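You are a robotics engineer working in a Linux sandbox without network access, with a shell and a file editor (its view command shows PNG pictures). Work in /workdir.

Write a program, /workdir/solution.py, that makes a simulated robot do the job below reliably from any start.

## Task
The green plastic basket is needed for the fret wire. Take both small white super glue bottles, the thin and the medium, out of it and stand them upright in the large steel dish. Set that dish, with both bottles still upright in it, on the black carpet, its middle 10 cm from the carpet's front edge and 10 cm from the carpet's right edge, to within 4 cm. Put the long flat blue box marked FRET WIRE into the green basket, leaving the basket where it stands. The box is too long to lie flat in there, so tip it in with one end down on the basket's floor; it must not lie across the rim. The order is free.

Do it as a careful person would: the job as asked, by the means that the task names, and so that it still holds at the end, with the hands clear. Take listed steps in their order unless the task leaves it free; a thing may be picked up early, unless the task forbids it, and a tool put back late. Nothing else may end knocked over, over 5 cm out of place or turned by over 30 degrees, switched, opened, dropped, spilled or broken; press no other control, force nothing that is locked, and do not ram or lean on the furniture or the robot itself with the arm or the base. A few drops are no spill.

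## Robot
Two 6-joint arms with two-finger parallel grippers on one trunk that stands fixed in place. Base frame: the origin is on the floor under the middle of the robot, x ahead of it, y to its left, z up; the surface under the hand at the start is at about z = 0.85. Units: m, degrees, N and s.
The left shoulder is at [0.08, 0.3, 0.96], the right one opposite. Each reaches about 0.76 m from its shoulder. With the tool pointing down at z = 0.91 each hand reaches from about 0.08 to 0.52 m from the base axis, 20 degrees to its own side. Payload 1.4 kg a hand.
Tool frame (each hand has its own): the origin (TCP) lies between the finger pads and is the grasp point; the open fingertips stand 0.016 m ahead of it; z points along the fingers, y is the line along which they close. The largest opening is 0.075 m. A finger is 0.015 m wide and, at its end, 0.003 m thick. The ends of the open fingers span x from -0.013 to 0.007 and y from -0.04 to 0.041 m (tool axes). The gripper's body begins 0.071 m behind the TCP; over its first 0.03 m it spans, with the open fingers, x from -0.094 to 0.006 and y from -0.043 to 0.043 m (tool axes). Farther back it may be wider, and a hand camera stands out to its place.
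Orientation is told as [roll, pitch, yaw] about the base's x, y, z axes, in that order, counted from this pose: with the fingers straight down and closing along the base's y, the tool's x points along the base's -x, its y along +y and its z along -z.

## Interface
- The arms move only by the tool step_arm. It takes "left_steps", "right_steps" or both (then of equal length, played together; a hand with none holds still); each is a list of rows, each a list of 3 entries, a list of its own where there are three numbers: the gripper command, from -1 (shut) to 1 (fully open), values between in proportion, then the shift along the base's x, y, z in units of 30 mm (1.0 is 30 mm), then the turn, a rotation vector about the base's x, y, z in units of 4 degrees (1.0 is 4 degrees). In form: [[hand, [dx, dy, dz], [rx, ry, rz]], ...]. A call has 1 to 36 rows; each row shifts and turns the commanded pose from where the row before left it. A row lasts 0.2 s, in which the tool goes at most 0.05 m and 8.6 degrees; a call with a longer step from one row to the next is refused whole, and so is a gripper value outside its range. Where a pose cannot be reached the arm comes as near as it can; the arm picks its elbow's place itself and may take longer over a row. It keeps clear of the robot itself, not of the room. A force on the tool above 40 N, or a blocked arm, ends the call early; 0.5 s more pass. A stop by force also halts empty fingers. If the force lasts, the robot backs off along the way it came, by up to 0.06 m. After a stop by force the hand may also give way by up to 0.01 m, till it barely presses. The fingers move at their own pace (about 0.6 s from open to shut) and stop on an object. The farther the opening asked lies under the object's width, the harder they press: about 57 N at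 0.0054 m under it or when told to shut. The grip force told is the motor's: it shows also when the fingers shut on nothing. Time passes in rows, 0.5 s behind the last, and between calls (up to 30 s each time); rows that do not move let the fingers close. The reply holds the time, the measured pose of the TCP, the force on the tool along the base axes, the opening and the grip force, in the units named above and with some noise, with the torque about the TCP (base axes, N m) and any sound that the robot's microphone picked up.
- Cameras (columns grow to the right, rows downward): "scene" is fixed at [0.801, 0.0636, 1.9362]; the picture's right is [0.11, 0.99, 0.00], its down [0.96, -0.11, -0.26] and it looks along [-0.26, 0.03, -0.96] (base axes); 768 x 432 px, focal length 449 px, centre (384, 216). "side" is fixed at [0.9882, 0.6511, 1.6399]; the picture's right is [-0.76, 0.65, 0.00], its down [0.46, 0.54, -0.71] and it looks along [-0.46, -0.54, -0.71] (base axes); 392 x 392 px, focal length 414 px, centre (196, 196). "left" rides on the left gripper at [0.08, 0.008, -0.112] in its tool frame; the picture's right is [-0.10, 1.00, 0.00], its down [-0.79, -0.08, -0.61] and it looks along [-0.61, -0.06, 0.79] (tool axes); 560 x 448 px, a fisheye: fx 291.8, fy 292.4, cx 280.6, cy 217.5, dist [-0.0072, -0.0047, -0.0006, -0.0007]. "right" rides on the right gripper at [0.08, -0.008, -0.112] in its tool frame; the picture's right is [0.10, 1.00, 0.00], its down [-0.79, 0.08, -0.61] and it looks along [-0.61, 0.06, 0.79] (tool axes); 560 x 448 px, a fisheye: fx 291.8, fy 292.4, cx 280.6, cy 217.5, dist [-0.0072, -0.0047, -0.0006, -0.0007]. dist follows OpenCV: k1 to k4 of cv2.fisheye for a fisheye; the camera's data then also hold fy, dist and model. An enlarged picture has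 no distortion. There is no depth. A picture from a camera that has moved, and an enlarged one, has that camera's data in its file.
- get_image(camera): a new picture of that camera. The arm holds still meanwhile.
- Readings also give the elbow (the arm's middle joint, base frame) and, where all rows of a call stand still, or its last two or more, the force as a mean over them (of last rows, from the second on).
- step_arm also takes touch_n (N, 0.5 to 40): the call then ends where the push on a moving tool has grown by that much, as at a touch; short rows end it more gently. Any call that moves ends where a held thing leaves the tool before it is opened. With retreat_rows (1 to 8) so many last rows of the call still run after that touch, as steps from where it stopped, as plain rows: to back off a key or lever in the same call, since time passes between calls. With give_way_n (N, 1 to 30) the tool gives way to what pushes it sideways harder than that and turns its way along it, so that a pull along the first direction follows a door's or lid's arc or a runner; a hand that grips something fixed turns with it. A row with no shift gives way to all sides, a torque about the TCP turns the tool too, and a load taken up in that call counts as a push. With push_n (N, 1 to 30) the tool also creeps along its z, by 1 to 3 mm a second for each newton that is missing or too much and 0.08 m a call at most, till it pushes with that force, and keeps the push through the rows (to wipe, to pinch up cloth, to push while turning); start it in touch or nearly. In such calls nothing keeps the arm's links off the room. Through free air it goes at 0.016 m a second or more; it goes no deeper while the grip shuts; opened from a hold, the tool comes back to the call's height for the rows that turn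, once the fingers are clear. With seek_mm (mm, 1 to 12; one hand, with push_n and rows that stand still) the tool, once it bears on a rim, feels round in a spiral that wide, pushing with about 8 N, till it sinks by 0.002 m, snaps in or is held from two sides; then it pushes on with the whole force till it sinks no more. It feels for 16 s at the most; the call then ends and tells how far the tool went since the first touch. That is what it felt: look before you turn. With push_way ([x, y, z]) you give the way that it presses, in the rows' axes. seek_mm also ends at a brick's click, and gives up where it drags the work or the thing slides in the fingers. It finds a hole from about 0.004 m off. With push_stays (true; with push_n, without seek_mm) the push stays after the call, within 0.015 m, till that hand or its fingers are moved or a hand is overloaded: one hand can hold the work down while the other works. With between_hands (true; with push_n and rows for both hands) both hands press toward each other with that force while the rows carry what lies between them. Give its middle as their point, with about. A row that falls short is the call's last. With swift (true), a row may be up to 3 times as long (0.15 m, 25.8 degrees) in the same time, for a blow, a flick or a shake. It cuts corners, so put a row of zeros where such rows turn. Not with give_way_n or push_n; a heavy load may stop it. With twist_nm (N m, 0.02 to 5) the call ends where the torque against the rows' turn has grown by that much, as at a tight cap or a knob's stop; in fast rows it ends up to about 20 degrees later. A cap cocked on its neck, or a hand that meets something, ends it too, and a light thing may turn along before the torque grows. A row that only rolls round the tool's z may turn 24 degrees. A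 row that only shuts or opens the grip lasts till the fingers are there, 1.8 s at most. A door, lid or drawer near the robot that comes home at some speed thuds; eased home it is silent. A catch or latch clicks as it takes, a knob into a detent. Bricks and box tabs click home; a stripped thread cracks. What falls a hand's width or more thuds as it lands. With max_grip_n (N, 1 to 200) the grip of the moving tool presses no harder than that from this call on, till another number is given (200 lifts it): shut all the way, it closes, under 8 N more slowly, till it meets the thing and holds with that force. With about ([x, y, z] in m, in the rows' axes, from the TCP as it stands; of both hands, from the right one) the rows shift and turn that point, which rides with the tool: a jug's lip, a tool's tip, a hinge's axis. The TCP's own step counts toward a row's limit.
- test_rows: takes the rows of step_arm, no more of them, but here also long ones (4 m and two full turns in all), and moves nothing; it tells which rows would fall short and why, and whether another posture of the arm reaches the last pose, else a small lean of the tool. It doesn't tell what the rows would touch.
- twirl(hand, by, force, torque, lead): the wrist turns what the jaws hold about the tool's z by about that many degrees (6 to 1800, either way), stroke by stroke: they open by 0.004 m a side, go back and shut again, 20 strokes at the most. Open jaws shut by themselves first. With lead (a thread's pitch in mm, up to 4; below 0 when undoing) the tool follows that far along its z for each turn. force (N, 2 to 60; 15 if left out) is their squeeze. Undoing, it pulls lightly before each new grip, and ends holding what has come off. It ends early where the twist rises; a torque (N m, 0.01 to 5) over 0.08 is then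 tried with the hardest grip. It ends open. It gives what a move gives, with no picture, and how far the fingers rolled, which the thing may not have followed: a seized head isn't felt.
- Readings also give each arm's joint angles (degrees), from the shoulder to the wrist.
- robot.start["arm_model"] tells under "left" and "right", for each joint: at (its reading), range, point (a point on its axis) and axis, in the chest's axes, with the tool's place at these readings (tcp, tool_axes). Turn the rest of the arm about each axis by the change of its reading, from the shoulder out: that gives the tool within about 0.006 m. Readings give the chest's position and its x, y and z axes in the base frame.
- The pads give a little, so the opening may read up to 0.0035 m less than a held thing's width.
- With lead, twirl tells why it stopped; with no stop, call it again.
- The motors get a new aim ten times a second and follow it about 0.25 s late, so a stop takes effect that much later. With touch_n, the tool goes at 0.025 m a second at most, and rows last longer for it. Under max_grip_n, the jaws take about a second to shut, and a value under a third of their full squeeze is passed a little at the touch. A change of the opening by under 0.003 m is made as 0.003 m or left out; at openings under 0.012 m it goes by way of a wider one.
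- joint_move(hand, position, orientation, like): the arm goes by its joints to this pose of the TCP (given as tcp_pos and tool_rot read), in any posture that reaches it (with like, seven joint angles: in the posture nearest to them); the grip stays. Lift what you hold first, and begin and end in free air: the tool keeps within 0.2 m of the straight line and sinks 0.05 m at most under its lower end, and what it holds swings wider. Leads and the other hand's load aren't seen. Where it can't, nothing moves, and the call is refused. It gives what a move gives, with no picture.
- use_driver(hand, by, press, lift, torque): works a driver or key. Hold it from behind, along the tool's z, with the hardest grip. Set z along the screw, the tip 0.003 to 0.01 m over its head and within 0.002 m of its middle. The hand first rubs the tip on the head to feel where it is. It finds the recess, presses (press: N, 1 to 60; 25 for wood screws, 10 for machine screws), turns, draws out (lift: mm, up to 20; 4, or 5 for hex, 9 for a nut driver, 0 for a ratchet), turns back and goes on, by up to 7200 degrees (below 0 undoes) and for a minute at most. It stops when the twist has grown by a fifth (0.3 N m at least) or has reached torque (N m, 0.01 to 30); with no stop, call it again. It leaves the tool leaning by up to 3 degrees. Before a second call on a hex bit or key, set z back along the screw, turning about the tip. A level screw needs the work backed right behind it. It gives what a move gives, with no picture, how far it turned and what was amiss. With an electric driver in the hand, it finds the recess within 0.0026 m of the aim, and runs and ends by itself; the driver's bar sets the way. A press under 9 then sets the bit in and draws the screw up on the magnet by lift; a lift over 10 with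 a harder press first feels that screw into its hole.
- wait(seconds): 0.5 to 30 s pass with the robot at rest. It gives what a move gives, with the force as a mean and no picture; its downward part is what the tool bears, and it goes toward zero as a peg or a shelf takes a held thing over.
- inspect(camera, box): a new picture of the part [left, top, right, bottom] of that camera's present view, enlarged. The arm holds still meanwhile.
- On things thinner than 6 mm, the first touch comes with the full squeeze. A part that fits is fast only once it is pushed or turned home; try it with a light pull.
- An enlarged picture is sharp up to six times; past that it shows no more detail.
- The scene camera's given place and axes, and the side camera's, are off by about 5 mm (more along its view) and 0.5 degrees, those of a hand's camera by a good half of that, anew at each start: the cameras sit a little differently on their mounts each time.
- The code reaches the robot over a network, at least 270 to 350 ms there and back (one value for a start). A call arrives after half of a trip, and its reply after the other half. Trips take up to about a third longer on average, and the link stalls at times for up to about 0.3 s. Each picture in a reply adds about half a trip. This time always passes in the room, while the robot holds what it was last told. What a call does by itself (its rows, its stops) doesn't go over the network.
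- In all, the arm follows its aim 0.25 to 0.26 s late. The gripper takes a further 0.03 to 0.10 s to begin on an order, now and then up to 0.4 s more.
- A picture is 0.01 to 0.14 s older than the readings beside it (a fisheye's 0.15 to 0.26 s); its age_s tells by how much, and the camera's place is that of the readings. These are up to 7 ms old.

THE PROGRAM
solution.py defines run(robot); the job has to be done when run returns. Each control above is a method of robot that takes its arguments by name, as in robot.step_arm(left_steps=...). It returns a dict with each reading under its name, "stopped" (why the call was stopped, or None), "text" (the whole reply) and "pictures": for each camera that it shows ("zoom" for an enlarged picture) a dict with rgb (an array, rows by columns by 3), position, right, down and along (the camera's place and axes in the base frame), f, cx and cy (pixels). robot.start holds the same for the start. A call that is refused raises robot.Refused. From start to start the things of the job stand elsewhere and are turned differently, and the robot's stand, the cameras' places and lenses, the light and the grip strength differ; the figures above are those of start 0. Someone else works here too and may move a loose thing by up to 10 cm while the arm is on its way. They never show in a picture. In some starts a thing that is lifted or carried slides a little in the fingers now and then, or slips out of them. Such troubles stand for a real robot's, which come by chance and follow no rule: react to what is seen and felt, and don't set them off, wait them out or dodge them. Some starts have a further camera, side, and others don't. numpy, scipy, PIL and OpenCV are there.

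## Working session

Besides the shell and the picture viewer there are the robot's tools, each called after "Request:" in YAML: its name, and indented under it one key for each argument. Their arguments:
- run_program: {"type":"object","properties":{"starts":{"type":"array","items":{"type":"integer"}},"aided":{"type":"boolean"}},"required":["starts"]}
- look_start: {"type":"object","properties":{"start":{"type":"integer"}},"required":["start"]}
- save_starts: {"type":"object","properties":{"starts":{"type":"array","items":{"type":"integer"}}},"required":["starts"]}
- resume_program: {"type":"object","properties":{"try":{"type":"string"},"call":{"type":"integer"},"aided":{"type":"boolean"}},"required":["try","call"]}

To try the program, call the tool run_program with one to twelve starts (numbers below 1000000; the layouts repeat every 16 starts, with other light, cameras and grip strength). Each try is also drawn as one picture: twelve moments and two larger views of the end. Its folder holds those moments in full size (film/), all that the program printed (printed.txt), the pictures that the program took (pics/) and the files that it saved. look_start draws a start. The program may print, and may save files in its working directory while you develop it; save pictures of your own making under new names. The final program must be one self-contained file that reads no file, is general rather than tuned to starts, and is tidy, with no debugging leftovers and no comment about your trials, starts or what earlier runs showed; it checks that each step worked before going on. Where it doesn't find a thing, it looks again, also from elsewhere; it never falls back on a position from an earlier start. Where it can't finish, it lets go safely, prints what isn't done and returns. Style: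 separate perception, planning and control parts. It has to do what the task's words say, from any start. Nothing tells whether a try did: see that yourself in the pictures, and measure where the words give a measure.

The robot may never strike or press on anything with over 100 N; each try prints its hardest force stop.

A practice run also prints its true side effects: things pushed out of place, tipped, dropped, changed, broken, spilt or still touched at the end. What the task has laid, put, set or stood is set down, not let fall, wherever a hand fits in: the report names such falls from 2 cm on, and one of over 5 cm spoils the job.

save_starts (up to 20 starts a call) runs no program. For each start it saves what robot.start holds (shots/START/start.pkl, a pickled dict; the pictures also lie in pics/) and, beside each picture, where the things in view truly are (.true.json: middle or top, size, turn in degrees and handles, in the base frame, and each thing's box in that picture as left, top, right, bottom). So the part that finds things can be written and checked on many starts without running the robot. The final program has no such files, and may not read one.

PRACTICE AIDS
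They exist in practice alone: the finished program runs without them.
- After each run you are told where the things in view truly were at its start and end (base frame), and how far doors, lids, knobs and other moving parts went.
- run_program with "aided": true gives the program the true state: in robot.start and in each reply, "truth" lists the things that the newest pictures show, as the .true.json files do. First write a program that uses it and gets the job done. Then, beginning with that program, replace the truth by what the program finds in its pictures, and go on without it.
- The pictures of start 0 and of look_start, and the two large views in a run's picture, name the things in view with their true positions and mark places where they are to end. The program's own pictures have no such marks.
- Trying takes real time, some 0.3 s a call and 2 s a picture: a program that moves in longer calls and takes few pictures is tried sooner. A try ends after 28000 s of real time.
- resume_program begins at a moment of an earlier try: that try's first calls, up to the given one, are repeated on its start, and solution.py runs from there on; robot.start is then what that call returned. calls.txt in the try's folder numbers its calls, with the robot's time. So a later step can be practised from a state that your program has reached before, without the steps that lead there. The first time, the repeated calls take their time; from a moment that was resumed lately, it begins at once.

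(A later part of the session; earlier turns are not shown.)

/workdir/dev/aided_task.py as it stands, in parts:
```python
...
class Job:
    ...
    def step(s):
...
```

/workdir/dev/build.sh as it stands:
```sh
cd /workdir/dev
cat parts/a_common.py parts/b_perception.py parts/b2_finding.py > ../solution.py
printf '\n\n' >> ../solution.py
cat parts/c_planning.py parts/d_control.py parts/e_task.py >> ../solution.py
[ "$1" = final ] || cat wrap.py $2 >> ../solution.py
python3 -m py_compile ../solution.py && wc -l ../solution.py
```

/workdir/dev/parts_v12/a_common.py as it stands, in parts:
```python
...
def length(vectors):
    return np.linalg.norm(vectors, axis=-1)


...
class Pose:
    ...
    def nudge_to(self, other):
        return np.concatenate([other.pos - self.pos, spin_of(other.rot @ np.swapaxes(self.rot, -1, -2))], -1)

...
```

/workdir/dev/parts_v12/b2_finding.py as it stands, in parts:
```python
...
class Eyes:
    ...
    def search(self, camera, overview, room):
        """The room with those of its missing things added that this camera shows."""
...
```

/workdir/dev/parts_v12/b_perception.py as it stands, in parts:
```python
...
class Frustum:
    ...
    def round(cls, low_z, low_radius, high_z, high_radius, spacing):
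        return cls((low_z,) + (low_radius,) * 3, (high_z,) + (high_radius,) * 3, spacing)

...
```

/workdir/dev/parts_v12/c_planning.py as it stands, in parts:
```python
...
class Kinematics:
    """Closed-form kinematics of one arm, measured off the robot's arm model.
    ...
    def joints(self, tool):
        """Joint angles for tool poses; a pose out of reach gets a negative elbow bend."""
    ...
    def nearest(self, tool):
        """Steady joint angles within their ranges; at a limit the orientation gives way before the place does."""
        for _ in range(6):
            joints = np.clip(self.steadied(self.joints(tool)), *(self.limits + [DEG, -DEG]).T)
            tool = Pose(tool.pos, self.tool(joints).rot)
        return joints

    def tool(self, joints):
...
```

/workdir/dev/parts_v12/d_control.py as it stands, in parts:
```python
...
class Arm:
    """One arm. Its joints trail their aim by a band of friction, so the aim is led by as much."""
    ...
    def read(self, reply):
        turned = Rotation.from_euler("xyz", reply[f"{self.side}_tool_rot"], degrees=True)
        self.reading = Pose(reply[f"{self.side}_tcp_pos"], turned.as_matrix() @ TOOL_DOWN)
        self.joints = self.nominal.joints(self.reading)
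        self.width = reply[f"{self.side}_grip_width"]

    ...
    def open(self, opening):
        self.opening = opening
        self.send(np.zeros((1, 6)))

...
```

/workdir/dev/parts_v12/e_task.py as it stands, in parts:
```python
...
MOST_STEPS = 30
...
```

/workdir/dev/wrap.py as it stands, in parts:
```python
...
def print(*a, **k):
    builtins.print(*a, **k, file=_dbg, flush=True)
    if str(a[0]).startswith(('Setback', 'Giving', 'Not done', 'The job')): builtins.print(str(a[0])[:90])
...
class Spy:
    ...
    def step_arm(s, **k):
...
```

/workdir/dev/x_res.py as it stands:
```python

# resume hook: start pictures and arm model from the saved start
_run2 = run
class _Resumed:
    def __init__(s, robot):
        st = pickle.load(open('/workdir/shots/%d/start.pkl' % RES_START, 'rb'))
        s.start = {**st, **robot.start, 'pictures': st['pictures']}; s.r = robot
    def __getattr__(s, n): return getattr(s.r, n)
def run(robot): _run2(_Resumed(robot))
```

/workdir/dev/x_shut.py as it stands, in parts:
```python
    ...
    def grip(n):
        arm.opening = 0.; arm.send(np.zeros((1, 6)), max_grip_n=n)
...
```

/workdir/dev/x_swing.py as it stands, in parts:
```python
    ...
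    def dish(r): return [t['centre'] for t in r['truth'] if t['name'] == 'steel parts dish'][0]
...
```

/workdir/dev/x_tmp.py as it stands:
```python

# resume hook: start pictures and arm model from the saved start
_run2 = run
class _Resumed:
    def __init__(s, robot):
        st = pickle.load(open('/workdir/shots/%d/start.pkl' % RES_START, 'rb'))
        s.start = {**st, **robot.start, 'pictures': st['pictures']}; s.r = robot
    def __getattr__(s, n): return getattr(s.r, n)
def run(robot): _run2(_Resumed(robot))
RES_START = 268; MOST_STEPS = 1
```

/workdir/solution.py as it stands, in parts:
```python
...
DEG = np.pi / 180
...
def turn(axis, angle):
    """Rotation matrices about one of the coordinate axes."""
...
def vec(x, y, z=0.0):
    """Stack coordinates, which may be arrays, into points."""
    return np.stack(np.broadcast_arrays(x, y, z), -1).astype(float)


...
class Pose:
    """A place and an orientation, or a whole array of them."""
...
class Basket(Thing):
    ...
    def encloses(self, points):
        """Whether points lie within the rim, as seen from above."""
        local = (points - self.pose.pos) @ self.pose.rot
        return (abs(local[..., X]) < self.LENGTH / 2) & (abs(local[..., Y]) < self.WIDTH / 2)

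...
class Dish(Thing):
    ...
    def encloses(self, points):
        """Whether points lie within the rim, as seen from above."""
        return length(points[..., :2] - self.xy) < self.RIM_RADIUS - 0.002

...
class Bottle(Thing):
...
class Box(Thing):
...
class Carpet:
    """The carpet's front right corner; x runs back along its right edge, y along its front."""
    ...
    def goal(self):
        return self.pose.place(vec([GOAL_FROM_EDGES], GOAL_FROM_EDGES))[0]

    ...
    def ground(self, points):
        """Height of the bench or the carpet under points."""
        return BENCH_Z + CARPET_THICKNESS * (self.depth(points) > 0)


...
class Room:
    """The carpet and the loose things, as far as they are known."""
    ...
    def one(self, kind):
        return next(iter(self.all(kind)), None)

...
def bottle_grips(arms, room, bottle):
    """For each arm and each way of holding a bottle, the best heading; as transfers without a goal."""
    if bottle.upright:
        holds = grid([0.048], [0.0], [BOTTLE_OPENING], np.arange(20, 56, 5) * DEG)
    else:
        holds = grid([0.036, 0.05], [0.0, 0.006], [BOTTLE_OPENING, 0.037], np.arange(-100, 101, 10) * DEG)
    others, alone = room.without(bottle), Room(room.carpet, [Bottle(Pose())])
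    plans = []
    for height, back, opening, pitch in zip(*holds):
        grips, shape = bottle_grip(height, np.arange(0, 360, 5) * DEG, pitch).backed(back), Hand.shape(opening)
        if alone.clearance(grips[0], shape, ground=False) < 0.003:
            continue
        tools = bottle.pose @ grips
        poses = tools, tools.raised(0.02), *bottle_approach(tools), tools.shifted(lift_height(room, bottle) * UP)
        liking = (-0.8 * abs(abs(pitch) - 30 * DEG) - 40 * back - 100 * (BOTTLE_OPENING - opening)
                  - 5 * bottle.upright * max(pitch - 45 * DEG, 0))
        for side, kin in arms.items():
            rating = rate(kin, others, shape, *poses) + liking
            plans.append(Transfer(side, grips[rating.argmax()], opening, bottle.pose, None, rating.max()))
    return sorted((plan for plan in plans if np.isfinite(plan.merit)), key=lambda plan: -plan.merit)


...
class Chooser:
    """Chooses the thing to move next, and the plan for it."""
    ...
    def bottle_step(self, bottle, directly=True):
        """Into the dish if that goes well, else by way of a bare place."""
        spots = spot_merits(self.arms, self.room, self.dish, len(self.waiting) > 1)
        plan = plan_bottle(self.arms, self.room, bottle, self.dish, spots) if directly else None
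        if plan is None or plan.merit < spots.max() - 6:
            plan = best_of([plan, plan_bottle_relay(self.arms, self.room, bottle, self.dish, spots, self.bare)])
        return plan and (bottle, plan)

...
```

```bash
cd /workdir && cat > dev/t28.py <<'E'
# calls with a held thing that took longer than their rows explain
import glob,re,sys,numpy as np
for d in sorted(sum([glob.glob('/workdir/runs/'+p) for p in sys.argv[1:]],[])):
    try: S=open(d+'/steps.txt').read().splitlines()
    except: continue
    T={int(l.split()[0]):float(l.split()[1]) for l in open(d+'/calls.txt')}
    rows=[(int(l.split()[0]),l.split()[1],l.split()[2],int(l.split()[3]),float(re.search(r' w(\S+)',l)[1])) for l in S]
    if max(T)!=rows[-1][0] and max(T)-rows[-1][0]>12: continue
    ex=[(n,s,nm,k,w,T[n]-T[n-1]-0.2*k) for n,s,nm,k,w in rows if 'carry_dish' in nm and n-1 in T]
    if not ex: continue
    base=np.median([e[5] for e in ex])
    out=['%d%s %s +%.1f'%(n,s,nm[:6],x-base) for n,s,nm,k,w,x in ex if x-base>0.3]
    print(d[14:],'%.2f'%base,len(ex),out)
E
python3 dev/t28.py '03[0134]*'
```

```text
030_start216 0.80 18 []
030_start217 0.90 9 []
030_start218 0.90 18 []
030_start219 0.80 9 []
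030_start220 0.80 25 ['120l settle +0.5', '147l settle +0.5']
030_start221 0.80 9 []
030_start222 0.85 18 []
030_start223 0.90 18 []
031_start224 0.90 54 []
031_start225 0.90 18 []
031_start226 0.90 18 []
031_start227 0.85 18 []
031_start228 0.90 9 []
031_start229 0.90 9 []
031_start230 0.90 54 []
031_start231 0.80 9 []
033_start232 0.90 18 []
033_start233 0.80 9 []
033_start234 0.80 18 []
033_start235 0.80 18 []
033_start236 0.90 23 ['119l carry< +0.4']
033_start237 0.90 9 []
033_start238 0.80 17 []
033_start239 0.90 18 []
034_start240 0.80 18 []
034_start241 0.80 18 []
034_start242 0.90 9 []
034_start243 0.90 18 []
034_start244 0.90 18 []
034_start245 0.90 9 []
034_start246 0.90 18 []
034_start247 0.90 9 ['80r settle +0.3']
```

```bash
cd /workdir && cat > dev/x_probe.py <<'E'

def run(robot):
    st = pickle.load(open('/workdir/shots/268/start.pkl', 'rb'))
    kin = Kinematics(st['arm_model']['right'], np.array(st['chest position']))
    C = {c['n']: c for c in pickle.load(open('/workdir/runs/039_start268/cmd.pkl', 'rb')) if c}
    last = [robot.start['time_s']]
    def show(r, tag):
        T = {t['name']: t for t in r['truth']}; d = T['steel parts dish']
        builtins.print(tag, 'dt %.1f' % (r['time_s'] - last[0]), 'w', r['right_grip_width'], 'g', r['right_grasp_force'], (1000 * (np.array(d['centre']) - r['right_tcp_pos'])).round(), 'foot %.3f' % d['foot_top_z'][0], 't', d['tilt'], [T[n + ' super glue bottle']['tilt'] for n in ('thin', 'medium')], r['stopped'] or '', r.get('sound') or '')
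        last[0] = r['time_s']
    def rows(a, b, count):
        tools = kin.tool(np.linspace(C[a]['cmd'], C[b]['cmd'], count + 1))
        return [[-1, s[:3], s[3:]] for s in (tools[:-1].nudge_to(tools[1:]) / Arm.ROW_UNITS).tolist()]
    PROBE(robot, rows, show)
E
(cat dev/x_probe.py; cat <<'E'
def PROBE(robot, rows, show):
    for i, row in enumerate(rows(20, 21, 8) + rows(21, 22, 4)):
        r = robot.step_arm(right_steps=[row]); show(r, i)
    builtins.print(r['text'][:700])
E
) > dev/x_tmp.py; sh dev/build.sh x x_tmp.py
```

```text
2172 ../solution.py
```

Request:
resume_program:
  try: "039_start268"
  call: 80
  aided: true

```text
start 268: the program ran to its end; ended at 245 s after 12 calls; force stops 0; side effects: parts dish is still touched; picture: runs/040_start268/film.png
truly, at the start (base frame, m): thin super glue bottle middle [0.502, -0.021, 0.883], turned -90.0 degrees; parts dish top [0.532, -0.298, 0.864], turned -40.0 degrees; medium super glue bottle middle [0.502, -0.081, 0.883], turned -90.0 degrees; steel parts dish middle [0.532, -0.298, 0.871], turned -40.0 degrees; black bench carpet top [0.79, 0.3, 0.856], turned -90.0 degrees; fret wire box middle [0.475, 0.324, 0.857], turned 171.0 degrees; used battery box middle [0.502, -0.051, 0.885], turned -90.0 degrees; glue nozzle cap middle [0.502, -0.081, 0.938], turned -90.0 degrees; glue nozzle cap middle [0.502, -0.021, 0.94], turned -90.0 degrees
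truly, at the end (base frame, m): thin super glue bottle middle [0.597, -0.202, 0.911], turned 129.0 degrees; parts dish top [0.619, -0.205, 0.881], turned -41.0 degrees; medium super glue bottle middle [0.649, -0.204, 0.91], turned 160.0 degrees; steel parts dish middle [0.619, -0.205, 0.888], turned -41.0 degrees; black bench carpet top [0.79, 0.3, 0.856], turned -90.0 degrees; fret wire box middle [0.475, 0.324, 0.857], turned 171.0 degrees; used battery box middle [0.502, -0.051, 0.885], turned -90.0 degrees; glue nozzle cap middle [0.598, -0.202, 0.967], turned 129.0 degrees; glue nozzle cap middle [0.649, -0.204, 0.965], turned 160.0 degrees; cored solder wire middle [0.927, -0.099, 0.851], turned -87.0 degrees; tip tinner tin middle [0.97, -0.31, 0.855], turned -90.0 degrees; output jack socket middle [0.96, -0.393, 0.883], turned -90.0 degrees; soldering block middle [0.96, -0.39, 0.862], turned -90.0 degrees; soldering iron cradle middle [0.985, -0.147, 0.873], turned -90.0 degrees; soldering iron middle [0.985, -0.128, 0.889], turned -90.0 degrees
0 dt 1.2 w 0.0046 g 36.6 [ 35.  58. -17.] foot 0.872 t 1 [1, 1]  
1 dt 1.1 w 0.0046 g 36.3 [ 36.  58. -16.] foot 0.878 t 1 [1, 1]  
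2 dt 1.1 w 0.0046 g 36.5 [ 36.  58. -16.] foot 0.875 t 1 [1, 1]  
3 dt 1.0 w 0.0046 g 36.3 [ 35.  57. -17.] foot 0.873 t 1 [1, 1]  
4 dt 1.1 w 0.0046 g 36.3 [ 35.  57. -16.] foot 0.872 t 0 [0, 0]  
5 dt 1.1 w 0.0046 g 36.5 [ 35.  58. -17.] foot 0.871 t 0 [0, 0]  
6 dt 1.0 w 0.0046 g 36.2 [ 35.  57. -18.] foot 0.869 t 0 [0, 0]  
7 dt 1.0 w 0.0046 g 36.4 [ 35.  58. -18.] foot 0.867 t 0 [0, 0]  
8 dt 1.2 w 0.0046 g 36.7 [ 35.  58. -18.] foot 0.866 t 0 [0, 0]  
9 dt 1.1 w 0.0046 g 36.4 [ 35.  57. -18.] foot 0.866 t 1 [1, 1]  
10 dt 1.0 w 0.0046 g 36.3 [ 35.  57. -18.] foot 0.866 t 1 [1, 1]  
11 dt 1.1 w 0.0046 g 36.3 [ 35.  57. -18.] foot 0.866 t 1 [1, 1]  
time_s: 245.3
left_tcp_pos: [0.1224, 0.6492, 0.9895]
left_tool_rot: [0.0, -25.4, 79.5]
left_force: [-0.3, 1.5, 0.6]
left_ft_torque: [-0.04, 0.0, -0.02]
left_grip_width: 0.075
left_grasp_force: 0.0
left_joint angles: [-79.9, 4.2, 0.0, 99.1, 51.4, 89.8, -0.4]
left_elbow: [0.067, 0.3392, 1.223]
right_tcp_pos: [0.5842, -0.262, 0.9061]
right_tool_rot: [22.9, -28.0, -42.1]
right_force: [-6.9, 0.0, -4.1]
right_ft_torque: [-0.2, 0.06, 0.09]
right_grip_width: 0.0046
right_grasp_force: 36.3
right_joint angles: [1.5, 34.0, 0.0, 82.7, 27.7, 90.9, 37.5]
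right_elbow: [0.2281, -0.2961, 1.1791]
right joints allow a turn about the tool's z of: [80.0, -160.0]
chest position: [0.0001, -0.0001, 0.9599]
chest ax
```

```bash
cd /workdir && (cat dev/x_probe.py; cat <<'E'
def PROBE(robot, rows, show):
    for a in range(20, 25):
        r = robot.step_arm(right_steps=rows(a, a + 1, 8)); show(r, a)
        if a == 20: builtins.print(r['text'][:300], '...', r['text'][-300:])
E
) > dev/x_tmp.py; sh dev/build.sh x x_tmp.py
```

```text
2172 ../solution.py
```

Request:
resume_program:
  try: "039_start268"
  call: 80
  aided: true

```text
start 268: the program ran to its end; ended at 245 s after 5 calls; force stops 0; side effects: parts dish is still touched; picture: runs/041_start268/film.png
truly, at the start (base frame, m): thin super glue bottle middle [0.502, -0.021, 0.883], turned -90.0 degrees; parts dish top [0.532, -0.298, 0.864], turned -40.0 degrees; medium super glue bottle middle [0.502, -0.081, 0.883], turned -90.0 degrees; steel parts dish middle [0.532, -0.298, 0.871], turned -40.0 degrees; black bench carpet top [0.79, 0.3, 0.856], turned -90.0 degrees; fret wire box middle [0.475, 0.324, 0.857], turned 171.0 degrees; used battery box middle [0.502, -0.051, 0.885], turned -90.0 degrees; glue nozzle cap middle [0.502, -0.081, 0.938], turned -90.0 degrees; glue nozzle cap middle [0.502, -0.021, 0.94], turned -90.0 degrees
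truly, at the end (base frame, m): thin super glue bottle middle [0.643, -0.017, 0.909], turned 129.0 degrees; parts dish top [0.665, -0.02, 0.88], turned -41.0 degrees; medium super glue bottle middle [0.694, -0.018, 0.909], turned 160.0 degrees; steel parts dish middle [0.665, -0.02, 0.887], turned -41.0 degrees; black bench carpet top [0.79, 0.3, 0.856], turned -90.0 degrees; fret wire box middle [0.475, 0.324, 0.857], turned 171.0 degrees; used battery box middle [0.502, -0.051, 0.885], turned -90.0 degrees; glue nozzle cap middle [0.643, -0.016, 0.966], turned 129.0 degrees; glue nozzle cap middle [0.694, -0.018, 0.964], turned 160.0 degrees; cored solder wire middle [0.927, -0.099, 0.851], turned -87.0 degrees; soldering iron middle [0.985, -0.128, 0.889], turned -90.0 degrees; soldering iron cradle middle [0.985, -0.147, 0.873], turned -90.0 degrees; single coil pickup middle [0.965, 0.154, 0.863], turned -82.0 degrees; tip tinner tin middle [0.97, -0.31, 0.855], turned -90.0 degrees; amplifier fuse middle [0.94, 0.21, 0.859], turned -20.0 degrees
20 dt 2.6 w 0.0046 g 36.6 [ 36.  58. -18.] foot 0.867 t 0 [0, 0]  
time_s: 234.9
left_tcp_pos: [0.1224, 0.6492, 0.9894]
left_tool_rot: [0.0, -25.4, 79.5]
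left_force: [0.4, 1.6, 0.9]
left_ft_torque: [-0.03, -0.02, -0.01]
left_grip_width: 0.075
left_grasp_force: 0.0
left_joint angles: [-79.9, 4.2, 0.0, 99.0, 51.4, 89.8, -0.4]
left_elbow: [0.067, 0.3392, 1.223]
right_ ... right_grasp_force: 36.6
right_joint angles: [-5.1, 25.6, 0.0, 95.8, 23.1, 87.4, 32.5]
right_elbow: [0.1941, -0.3121, 1.198]
right joints allow a turn about the tool's z of: [80.0, -150.0]
chest position: [0.0001, -0.0001, 0.9599]
chest axes: [[1.0, 0.0, -0.0001], [0.0, 1.0, 0.0], [0.0001, 0.0, 1.0]]
21 dt 2.5 w 0.0046 g 36.3 [ 36.  57. -18.] foot 0.866 t 1 [1, 1]  
22 dt 2.4 w 0.0046 g 36.5 [ 36.  56. -19.] foot 0.865 t 1 [1, 1]  
23 dt 2.5 w 0.0046 g 36.3 [ 35.  56. -19.] foot 0.864 t 1 [1, 1]  
24 dt 2.5 w 0.0046 g 36.3 [ 36.  55. -20.] foot 0.864 t 1 [1, 1]
```

```bash
cd /workdir && (cat dev/x_res.py; cat <<'E'
RES_START = 268; MOST_STEPS = 1
ROWS = {}
_st = Spy.step_arm
def _logged(s, **k):
    r = _st(s, **k); ROWS[s.n] = (k, r['text']); pickle.dump(ROWS, open('rows.pkl', 'wb')); return r
Spy.step_arm = _logged
E
) > dev/x_tmp.py; sh dev/build.sh x x_tmp.py
```

```text
2169 ../solution.py
```

Request:
resume_program:
  try: "037_start268"
  call: 60
  aided: true

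```text
start 268: the program ran to its end; ended at 272 s after 42 calls; force stops 0; side effects: none; picture: runs/042_start268/film.png
truly, at the start (base frame, m): thin super glue bottle middle [0.502, -0.021, 0.883], turned -90.0 degrees; parts dish top [0.532, -0.298, 0.864], turned -40.0 degrees; medium super glue bottle middle [0.502, -0.081, 0.883], turned -90.0 degrees; steel parts dish middle [0.532, -0.298, 0.871], turned -40.0 degrees; black bench carpet top [0.79, 0.3, 0.856], turned -90.0 degrees; fret wire box middle [0.475, 0.324, 0.857], turned 171.0 degrees; used battery box middle [0.502, -0.051, 0.885], turned -90.0 degrees; glue nozzle cap middle [0.502, -0.081, 0.938], turned -90.0 degrees; glue nozzle cap middle [0.502, -0.021, 0.94], turned -90.0 degrees
truly, at the end (base frame, m): thin super glue bottle middle [0.649, -0.01, 0.893], turned 130.0 degrees; parts dish top [0.671, -0.014, 0.864], turned -41.0 degrees; medium super glue bottle middle [0.699, -0.014, 0.893], turned 162.0 degrees; steel parts dish middle [0.671, -0.014, 0.871], turned -41.0 degrees; black bench carpet top [0.79, 0.3, 0.856], turned -90.0 degrees; fret wire box middle [0.475, 0.324, 0.857], turned 171.0 degrees; used battery box middle [0.502, -0.051, 0.885], turned -90.0 degrees
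Not done: the dish at its place on the carpet; the box tipped into the basket.
```

```bash
cd /workdir && d=$(ls -d runs/*_start268 | tail -1); echo $d; grep "shut<\|carry_dish" $d/steps.txt | sed 's/| fret.*//; s/| used.*//' | cut -c1-260; sed -n 78,84p $d/calls.txt | tr '\n' ';'; python3 - $d <<'E'
import pickle, numpy as np, sys
np.set_printoptions(precision=2,suppress=True,linewidth=200)
R=pickle.load(open(sys.argv[1]+'/rows.pkl','rb'))
for n in (21,22):
    k,t=R[n]; print(n); print(np.array([[*r[1],*r[2]] for r in k['right_steps']])*[30,30,30,4,4,4]); print([l for l in t.splitlines() if not l.startswith(('left_','right_','chest'))])
E
```

```text
runs/042_start268
16 r _logged<shut<take 2 t223 [ 0.496 -0.356  0.886] w0.0046 F [-1. -0.  2.]  # thin [0.511 -0.295 0.894] y129 t1 | medi [0.562 -0.298 0.893] y160 t1 | stee [0.533 -0.298 0.871] y-41 t1 
17 r _logged<settle<carry_dish 6 t225 [ 0.485 -0.356  0.892] w0.0046 F [ 1.  0. -6.]  # thin [0.499 -0.294 0.897] y129 t4 | medi [0.551 -0.297 0.894] y160 t4 | stee [0.52 -0.297 0.874] y-41 t4 
18 r _logged<settle<carry_dish 6 t227 [ 0.488 -0.357  0.899] w0.0046 F [ 3. -1. -5.]  # thin [0.502 -0.296 0.904] y129 t3 | medi [0.553 -0.298 0.9] y160 t3 | stee [0.523 -0.298 0.88] y-41 t3 
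19 r _logged<settle<carry_dish 4 t228 [ 0.491 -0.358  0.903] w0.0046 F [ 1.  0. -6.]  # thin [0.505 -0.296 0.907] y129 t2 | medi [0.557 -0.299 0.905] y159 t2 | stee [0.527 -0.299 0.884] y-41 t2 
20 r _logged<settle<carry_dish 4 t230 [ 0.494 -0.356  0.906] w0.0046 F [-0.  0. -6.]  # thin [0.508 -0.296 0.911] y129 t1 | medi [0.56 -0.298 0.909] y160 t1 | stee [0.53 -0.298 0.888] y-41 t1 
21 r _logged<carry<carry_dish 9 t233 [ 0.544 -0.311  0.906] w0.0046 F [-5.  0. -5.]  # thin [0.557 -0.252 0.911] y129 t0 | medi [0.609 -0.254 0.91] y160 t0 | stee [0.579 -0.254 0.889] y-41 t0 
22 r _logged<carry<carry_dish 8 t235 [ 0.584 -0.262  0.907] w0.0046 F [-7. -1. -5.]  # thin [0.598 -0.203 0.911] y129 t1 | medi [0.649 -0.205 0.91] y160 t1 | stee [0.62 -0.205 0.889] y-41 t1 
23 r _logged<carry<carry_dish 8 t238 [ 0.612 -0.205  0.907] w0.0046 F [-8. -1. -5.]  # thin [0.626 -0.146 0.91] y129 t1 | medi [0.678 -0.148 0.909] y160 t1 | stee [0.648 -0.149 0.888] y-41 t1 
24 r _logged<carry<carry_dish 8 t240 [ 0.628 -0.143  0.907] w0.0046 F [-9. -2. -6.]  # thin [0.642 -0.083 0.905] y129 t1 | medi [0.694 -0.085 0.904] y160 t1 | stee [0.665 -0.086 0.883] y-41 t1 
25 r _logged<carry<carry_dish 9 t243 [ 0.631 -0.075  0.908] w0.0046 F [-10.  -6.  -5.]  # thin [0.645 -0.016 0.906] y129 t1 | medi [0.697 -0.018 0.905] y160 t1 | stee [0.668 -0.018 0.884] y-41 t1 
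78 226.7 s step_arm;79 228.4 s step_arm;80 230.0 s step_arm;81 232.7 s step_arm;82 235.2 s step_arm;83 237.6 s step_arm;84 240.1 s step_arm;21
[[  1.56   3.67 -11.1    0.09   1.58   0.08]
 [  5.08   2.63   1.68  -0.02  -0.44  -0.07]
 [  5.14   4.55   0.17  -0.03   0.14  -0.11]
 [  7.35   6.8   -0.26   0.02   0.09  -0.  ]
 [  8.12   7.41  -0.05  -0.    -0.02  -0.  ]
 [  7.39   7.13  -0.05  -0.    -0.02  -0.  ]
 [  5.92   6.01  -0.05  -0.    -0.02  -0.  ]
 [  4.36   4.6   -0.02  -0.    -0.01  -0.  ]
 [  3.37   3.69  -0.04  -0.    -0.01  -0.  ]]
['time_s: 232.7', "right joints allow a turn about the tool's z of: [80.0, -150.0]"]
22
[[ 2.19  2.79 -0.58 -0.09  0.04  0.05]
 [ 5.18  4.59  2.08  0.32 -0.16 -0.19]
 [ 6.38  7.24  0.6   0.1  -0.06 -0.06]
 [ 7.12  9.11 -0.05  0.   -0.02 -0.  ]
 [ 6.79  9.36 -0.05  0.   -0.02 -0.  ]
 [ 5.47  8.09 -0.04  0.   -0.02  0.  ]
 [ 3.88  6.1  -0.02  0.   -0.01  0.  ]
 [ 2.83  4.65 -0.03  0.   -0.01  0.  ]]
['time_s: 235.2', "right joints allow a turn about the tool's z of: [70.0, -160.0]"]
```

```bash
cd /workdir && sh dev/build.sh final && cat > dev/t29.py <<'E'
# plans for a bottle that lies somewhere on the bench
import sys,pickle,time,importlib.util,numpy as np
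spec=importlib.util.spec_from_file_location('S',sys.argv[1]); S=importlib.util.module_from_spec(spec); sys.modules['S']=S; spec.loader.exec_module(S)
from S import *
np.set_printoptions(precision=3,suppress=True,linewidth=200)
st=pickle.load(open('/workdir/shots/268/start.pkl','rb'))
arms={s:Kinematics(st['arm_model'][s],np.array(st['chest position'])) for s in ('left','right')}
bare=[e for e in pickle.load(open('/workdir/runs/039_start268/log.pkl','rb')) if e['tag']=='room'][-1]['bare']
carpet=Carpet(Pose([0.63,0.08,0.856]))
def lying(x,y,yaw):
    return Bottle(Pose([x,y,carpet.ground(vec(x,y))+0.014],turn(Z,yaw))@Pose([-0.03,0,0],turn(Y,np.pi/2)))
def scene(x,y,yaw,dish=(0.555,0.175)):
    g=float(carpet.ground(vec(*dish)))
    return Room(carpet,[Basket(Pose([0.502,-0.053,0.85],turn(Z,np.pi/2))),Dish(Pose([*dish,g])),Box(Pose([0.475,0.36,0.85],turn(Z,171*DEG))),
        Bottle(Pose([dish[0]-0.015,dish[1]+0.022,g+0.014])),lying(x,y,yaw)])
def tell(room):
    b=room.things[-1]; t=time.process_time()
    grips=bottle_grips(arms,room,b)
    c=Chooser(arms,room,bare,0); step=c.bottle_step(b) if grips else None
    s='grips %d best %.1f'%(len(grips),grips[0].merit if grips else -99)
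    if step:
        p=step[1]; a=p.start@p.grip
        s+=' | %s %s merit %.1f pitch %.0f tilt %.0f -> %s %s'%(p.side,'direct' if room.one(Dish).encloses(p.goal.pos) else 'relay',p.merit,np.degrees(np.arccos(-p.grip.rot[2,2])),np.degrees(np.arccos(-a.rot[2,2])),p.goal.pos[:2],'up' if p.goal.rot[2,2]>.9 else 'yaw %.0f'%np.degrees(np.arctan2(p.goal.rot[1,2],p.goal.rot[0,2])))
    return s+' cpu %.0f'%(time.process_time()-t)
if __name__=='__main__':
  for x,y in eval(sys.argv[2]):
    for yaw in eval(sys.argv[3]): print((x,y),yaw,tell(scene(x,y,yaw*DEG)),flush=True)
E
python3 dev/t29.py solution.py '[(.669,.02),(.74,.16)]' 'range(0,360,45)'
```

```text
2063 ../solution.py
(0.669, 0.02) 0 grips 0 best -99.0 cpu 0
(0.669, 0.02) 45 grips 0 best -99.0 cpu 0
(0.669, 0.02) 90 grips 2 best -24.8 | left relay merit -35.3 pitch 80 tilt 36 -> [0.493 0.462] yaw 145 cpu 4
(0.669, 0.02) 135 grips 2 best -20.7 | left direct merit -21.9 pitch 50 tilt 44 -> [0.56  0.146] up cpu 4
(0.669, 0.02) 180 grips 3 best -20.5 | left direct merit -21.7 pitch 50 tilt 46 -> [0.56  0.146] up cpu 4
(0.669, 0.02) 225 grips 0 best -99.0 cpu 1
(0.669, 0.02) 270 grips 5 best -23.8 | right direct merit -23.8 pitch 60 tilt 45 -> [0.57 0.15] up cpu 3
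(0.669, 0.02) 315 grips 0 best -99.0 cpu 0
(0.74, 0.16) 0 grips 0 best -99.0 cpu 0
(0.74, 0.16) 45 grips 0 best -99.0 cpu 0
(0.74, 0.16) 90 grips 0 best -99.0 cpu 0
(0.74, 0.16) 135 grips 5 best -15.8 | left direct merit -16.8 pitch 40 tilt 53 -> [0.56  0.146] up cpu 3
(0.74, 0.16) 180 grips 0 best -99.0 cpu 1
(0.74, 0.16) 225 grips 7 best -19.9 | left direct merit -19.9 pitch 50 tilt 48 -> [0.57 0.15] up cpu 3
(0.74, 0.16) 270 grips 0 best -99.0 cpu 0
(0.74, 0.16) 315 grips 0 best -99.0 cpu 0
```

```bash
cd /workdir && cat > dev/t30.py <<'E'
import sys; sys.path.insert(0,'/workdir/dev')
from t29 import *
left={'left':arms['left']}
carpet.pose=Pose([2,2,0.856])
print('yaw  ',' '.join('%5d'%y for y in range(0,181,20)))
for d in (0.40,0.46,0.50,0.54,0.58,0.61,0.64,0.67):
    row=[]
    for yaw in range(0,181,20):
        b=lying(0.08+d,0.3,yaw*DEG); g=bottle_grips(left,Room(carpet,[b]),b); row.append(g[0].merit if g else -99)
    print('%.2f '%d,' '.join('%5.1f'%m for m in row),flush=True)
E
python3 dev/t30.py solution.py; sed 's/np.arange(-100, 101, 10) \* DEG/np.arange(-150, 151, 10) * DEG/' solution.py > /tmp/s2.py; python3 dev/t30.py /tmp/s2.py
```

```text
yaw       0    20    40    60    80   100   120   140   160   180
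0.40   -4.7  -4.8  -4.9  -5.0  -5.0  -4.1  -3.0  -4.0  -4.0  -4.0
0.46  -99.0 -12.5  -7.9  -5.4  -6.1  -5.0  -3.1  -4.0  -4.0  -4.0
0.50  -99.0 -26.9 -13.0  -6.4  -7.1  -5.8  -3.2  -4.0  -4.0  -4.0
0.54  -99.0 -99.0 -20.8 -15.9 -10.1  -8.1  -3.4  -4.0  -4.0  -4.0
0.58  -99.0 -99.0 -99.0 -23.1 -17.3 -17.0  -4.5  -5.1  -4.0  -4.0
0.61  -99.0 -99.0 -99.0 -99.0 -21.1 -20.9  -8.2  -5.7  -4.2  -4.0
0.64  -99.0 -99.0 -99.0 -99.0 -99.0 -25.1 -15.9  -7.5  -5.7  -5.7
0.67  -99.0 -99.0 -99.0 -99.0 -99.0 -99.0 -23.5 -15.8  -7.8  -6.3
yaw       0    20    40    60    80   100   120   140   160   180
0.40   -4.7  -4.8  -4.8  -4.3  -4.6  -4.1  -3.0  -4.0  -4.0  -4.0
0.46   -4.8  -4.8  -5.0  -4.5  -5.6  -5.0  -3.1  -4.0  -4.0  -4.0
0.50   -5.1  -5.1  -5.1  -4.7  -6.5  -5.8  -3.2  -4.0  -4.0  -4.0
0.54   -5.2  -5.2  -5.2  -4.9  -8.8  -8.1  -3.4  -4.0  -4.0  -4.0
0.58   -5.2  -5.2  -6.6  -6.2 -17.1 -17.0  -4.5  -5.1  -4.0  -4.0
0.61   -7.1  -7.1  -7.3  -9.7 -21.1 -20.9  -8.2  -5.7  -4.2  -4.0
0.64   -7.3  -7.6 -13.3 -17.3 -99.0 -25.1 -15.9  -7.5  -5.7  -5.7
0.67  -99.0 -21.8 -21.9 -25.5 -99.0 -99.0 -23.5 -15.8  -7.8  -6.3
```

```bash
cd /workdir && (cat dev/x_res.py; cat <<'E'
RES_START = 268; MOST_STEPS = 3
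import traceback
_jf = Arm.joints_for
def _jf2(arm, tools):
    try: return _jf(arm, tools)
    except Setback:
        miss = tools.nudge_to(arm.kin.tool(arm.kin.nearest(tools)))
        print('   UNREACH', '<'.join(f.name for f in traceback.extract_stack()[-2:-8:-1]), length(miss[..., :3]).max(), np.degrees(length(miss[..., 3:]).max()), np.degrees(arm.kin.joints(tools)).reshape(-1, 6)[[0, -1]].round().tolist()); raise
Arm.joints_for = _jf2
E
) > dev/x_tmp.py; cp dev/x_tmp.py dev/x_unreach.py; sh dev/build.sh x x_tmp.py
```

```text
2172 ../solution.py
```

Request:
resume_program:
  try: "037_start268"
  call: 189
  aided: true

```text
start 268: the program ran to its end; ended at 841 s after 116 calls; force stops 0; side effects: none; picture: runs/043_start268/film.png
truly, at the start (base frame, m): thin super glue bottle middle [0.502, -0.021, 0.883], turned -90.0 degrees; parts dish top [0.532, -0.298, 0.864], turned -40.0 degrees; medium super glue bottle middle [0.502, -0.081, 0.883], turned -90.0 degrees; steel parts dish middle [0.532, -0.298, 0.871], turned -40.0 degrees; black bench carpet top [0.79, 0.3, 0.856], turned -90.0 degrees; fret wire box middle [0.475, 0.324, 0.857], turned 171.0 degrees; used battery box middle [0.502, -0.051, 0.885], turned -90.0 degrees; glue nozzle cap middle [0.502, -0.081, 0.938], turned -90.0 degrees; glue nozzle cap middle [0.502, -0.021, 0.94], turned -90.0 degrees
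truly, at the end (base frame, m): thin super glue bottle middle [0.653, -0.035, 0.893], turned -168.0 degrees; parts dish top [0.669, -0.019, 0.864], turned -28.0 degrees; medium super glue bottle middle [0.699, -0.015, 0.893], turned 168.0 degrees; steel parts dish middle [0.669, -0.019, 0.871], turned -28.0 degrees; black bench carpet top [0.79, 0.3, 0.856], turned -90.0 degrees; fret wire box middle [0.475, 0.324, 0.857], turned 171.0 degrees; used battery box middle [0.503, -0.053, 0.885], turned -90.0 degrees
truly, parts that move: multimeter dial turns from 0 (shut) to 180 (open) degrees: 0 at the start, 0 to 0 on the way, 0 at the end; soldering heat dial turns from -120 (shut) to 120 (open) degrees: -0 at the start, -0 to -0 on the way, -0 at the end
Not done: the dish at its place on the carpet; the box tipped into the basket.
```

```bash
cd /workdir && d=$(ls -d runs/*_start268 | tail -1); echo $d; sed 's/| used.*//; s/| stee.*//' $d/debug.txt | cut -c1-230
```

```text
runs/043_start268
SURVEY call 14 bas[ 0.508 -0.075] dis[ 0.666 -0.091] box[0.479 0.304] bot[ 0.697 -0.09 ] bot[ 0.664 -0.097]t70 goal [0.737 0.168]
   TRUE thin [0.65 -0.101 0.887] y8 t68 | medi [0.69 -0.07 0.893] y158 t0 
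PLAN bottle right merit -5.78 open 0.037 tilt 36 [19. 54. 40. 50.  3. 70.] -> [ 0.576 -0.304  0.85 ] t0 [ -18.   51.   59.   62.   50. -100.]  cpu 55
   align bottle ok [  6. -23.  -1.] [-1.3  0.2  0.4] change 24.4 q 0.83 left 0.1
   align bottle ok [  7. -25.  -2.] [-1.3 -0.1  0.5] change 1.8 q 0.89 left 0.8
   width 0.0274
   TRUE shut thin [0.65 -0.099 0.887] y0 t69 | medi [0.69 -0.07 0.893] y158 t0 
   TRUE above thin [0.573 -0.284 0.899] y163 t2 | medi [0.69 -0.07 0.893] y158 t0 
   borne at -0.0012
   TRUE down thin [0.576 -0.284 0.882] y163 t2 | medi [0.69 -0.07 0.893] y158 t0 
SURVEY call 50 bas[ 0.508 -0.075] dis[ 0.666 -0.091] box[0.479 0.304] bot[ 0.697 -0.09 ] bot[ 0.583 -0.307] goal [0.737 0.168]
   TRUE thin [0.577 -0.283 0.879] y163 t0 | medi [0.69 -0.07 0.893] y158 t0 
PLAN bottle right merit -0.24 open 0.043 tilt 45 [-0. 28. 83. 24.  7.  6.] -> [ 0.644 -0.109  0.864] t0 [18. 51. 41. 43.  9.  8.]  cpu 95
   align bottle ok [ -3. -29.  -3.] [-0.5 -1.9  0.3] change 9.5 q 0.80 left 0.2
   align bottle ok [  5. -27.  -4.] [-0.5 -0.1 -1.7] change 8.3 q 0.67 left 4.0
   align bottle ok [  4. -25.  -3.] [-0.7 -0.8 -2.4] change 4.0 q 0.73 left 2.6
   width 0.0271
   TRUE shut thin [0.576 -0.281 0.879] y162 t0 | medi [0.69 -0.07 0.893] y158 t0 
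   align dish ok [  5. -26.  -3.] [-1.3  0.8  1.1] change 1.9 q 0.95 left 0.2
   TRUE above thin [0.635 -0.087 0.897] y-177 t2 | medi [0.69 -0.07 0.893] y158 t0 
   borne at 0.0077
   TRUE down thin [0.641 -0.084 0.894] y-177 t1 | medi [0.69 -0.07 0.893] y159 t0 
SURVEY call 81 bas[ 0.508 -0.075] dis[ 0.666 -0.091] box[0.479 0.304] bot[ 0.647 -0.105] bot[ 0.697 -0.09 ] goal [0.737 0.168]
   TRUE thin [0.641 -0.084 0.893] y-177 t0 | medi [0.69 -0.07 0.893] y159 t0 
PLAN dish right merit -4.17 open 0.036 tilt 40 [ 17.  48.  50.  44. -13. -50.] -> [ 0.672 -0.04   0.85 ] t0 [ 20.  58.  33.  50.  -8. -44.] top 0.872 cpu 119
   align dish ok [  5. -23.  -4.] [-1.3  1.3  2.2] change 3.0 q 0.81 left 0.2
   align dish ok [  4. -20.  -4.] [-1.3  0.8  2.4] change 3.2 q 0.80 left 1.6
   width 0.0046
   TRUE shut thin [0.643 -0.082 0.894] y-178 t1 | medi [0.692 -0.069 0.893] y158 t1 
   TRUE above thin [0.651 -0.038 0.903] y-169 t1 | medi [0.697 -0.017 0.902] y168 t1 
   borne at 0.0024
   TRUE down thin [0.652 -0.038 0.894] y-168 t2 | medi [0.698 -0.016 0.895] y168 t2 
SURVEY call 116 bas[ 0.508 -0.075] dis[ 0.676 -0.038] box[0.479 0.304] bot[ 0.658 -0.055] bot[ 0.705 -0.034] goal [0.737 0.168]
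   TRUE thin [0.653 -0.035 0.893] y-168 t0 | medi [0.699 -0.015 0.893] y168 t0 
Not done: the dish at its place on the carpet; the box tipped into the basket.
```

```bash
cd /workdir && sed -n 190,301p runs/037_start268/calls.txt | awk '{printf "%s:%s%.1f ", $1, substr($4,1,1), $2-p; p=$2}'; echo; ls runs/037_start268/pics | grep png | awk -F_ '$1>=221 && $1<=339' | tr '\n' ' '; python3 - <<'E'
import glob,json,cv2,numpy as np
p='/workdir/runs/037_start268/pics/'
n=[x for x in sorted(glob.glob(p+'*_left.png')) if 221<int(x.split('/')[-1][:3])<339]
t=[cv2.resize(cv2.imread(x),(350,280)) for x in n]
for x,i in zip(n,t): cv2.putText(i,x.split('/')[-1][:3],(4,18),0,0.6,(0,255,255),2); print(x[-12:],json.load(open(x[:-3]+'json'))['position'])
while len(t)%4: t.append(0*t[0])
cv2.imwrite('/workdir/pics/v.png',np.vstack([np.hstack(t[i:i+4]) for i in range(0,len(t),4)]))
E
```

```text
190:g547.1 191:i0.6 192:i1.8 193:i0.7 194:i3.6 195:i0.6 196:i0.4 197:i0.6 198:i0.5 199:i0.5 200:s31.4 201:s8.1 202:s1.6 203:g0.4 204:s3.1 205:s1.3 206:s1.2 207:s1.3 208:g0.3 209:s1.8 210:s1.2 211:s1.3 212:s1.3 213:s2.7 214:s8.2 215:s1.4 216:g0.4 217:i0.6 218:i1.7 219:i0.7 220:i3.2 221:i0.5 222:i0.5 223:i0.5 224:i0.6 225:i0.5 226:s31.2 227:s8.1 228:s1.7 229:g0.3 230:s3.2 231:s1.2 232:s1.3 233:s1.3 234:g0.3 235:s1.7 236:s1.4 237:s1.2 238:s1.3 239:s2.6 240:s8.0 241:s1.5 242:g0.4 243:i0.4 244:i1.2 245:i0.7 246:i2.2 247:i0.6 248:i0.5 249:i0.4 250:i0.6 251:i0.4 252:s31.3 253:s8.2 254:s1.8 255:g0.3 256:s3.2 257:s1.2 258:s1.2 259:s1.4 260:g0.4 261:s3.1 262:s8.0 263:s1.5 264:g0.3 265:i0.5 266:i1.3 267:i0.6 268:i2.6 269:i0.5 270:i0.8 271:i0.4 272:i0.6 273:i0.5 274:s31.3 275:s8.1 276:s1.6 277:g0.4 278:s3.0 279:g0.3 280:s1.8 281:s2.3 282:s1.4 283:s1.2 284:s1.3 285:s1.9 286:s1.6 287:s5.7 288:s2.1 289:s1.9 290:s1.7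 291:s1.5 292:s1.4 293:s1.5 294:s1.4 295:s1.6 296:s1.8 297:s1.3 298:s1.3 299:s3.4 300:s5.6 301:g0.5 
221_scene.png 222_zoom.png 223_zoom.png 224_zoom.png 225_zoom.png 226_zoom.png 227_zoom.png 228_zoom.png 229_zoom.png 230_zoom.png 235_left.png 240_left.png 249_scene.png 250_zoom.png 251_zoom.png 252_zoom.png 253_zoom.png 254_zoom.png 255_zoom.png 256_zoom.png 257_zoom.png 258_zoom.png 263_left.png 268_left.png 277_scene.png 278_zoom.png 279_zoom.png 280_zoom.png 281_zoom.png 282_zoom.png 283_zoom.png 284_zoom.png 285_zoom.png 286_zoom.png 291_left.png 296_left.png 300_scene.png 301_zoom.png 302_zoom.png 303_zoom.png 304_zoom.png 305_zoom.png 306_zoom.png 307_zoom.png 308_zoom.png 309_zoom.png 314_left.png 316_left.png 339_scene.png 235_left.png [0.6212, 0.314, 1.0571]
240_left.png [0.6537, 0.2877, 1.0163]
263_left.png [0.62, 0.315, 1.0584]
268_left.png [0.6505, 0.2838, 1.0208]
291_left.png [0.6189, 0.316, 1.0584]
296_left.png [0.6508, 0.2858, 1.0117]
314_left.png [0.6214, 0.3159, 1.0615]
316_left.png [0.6586, 0.2939, 1.0042]
```

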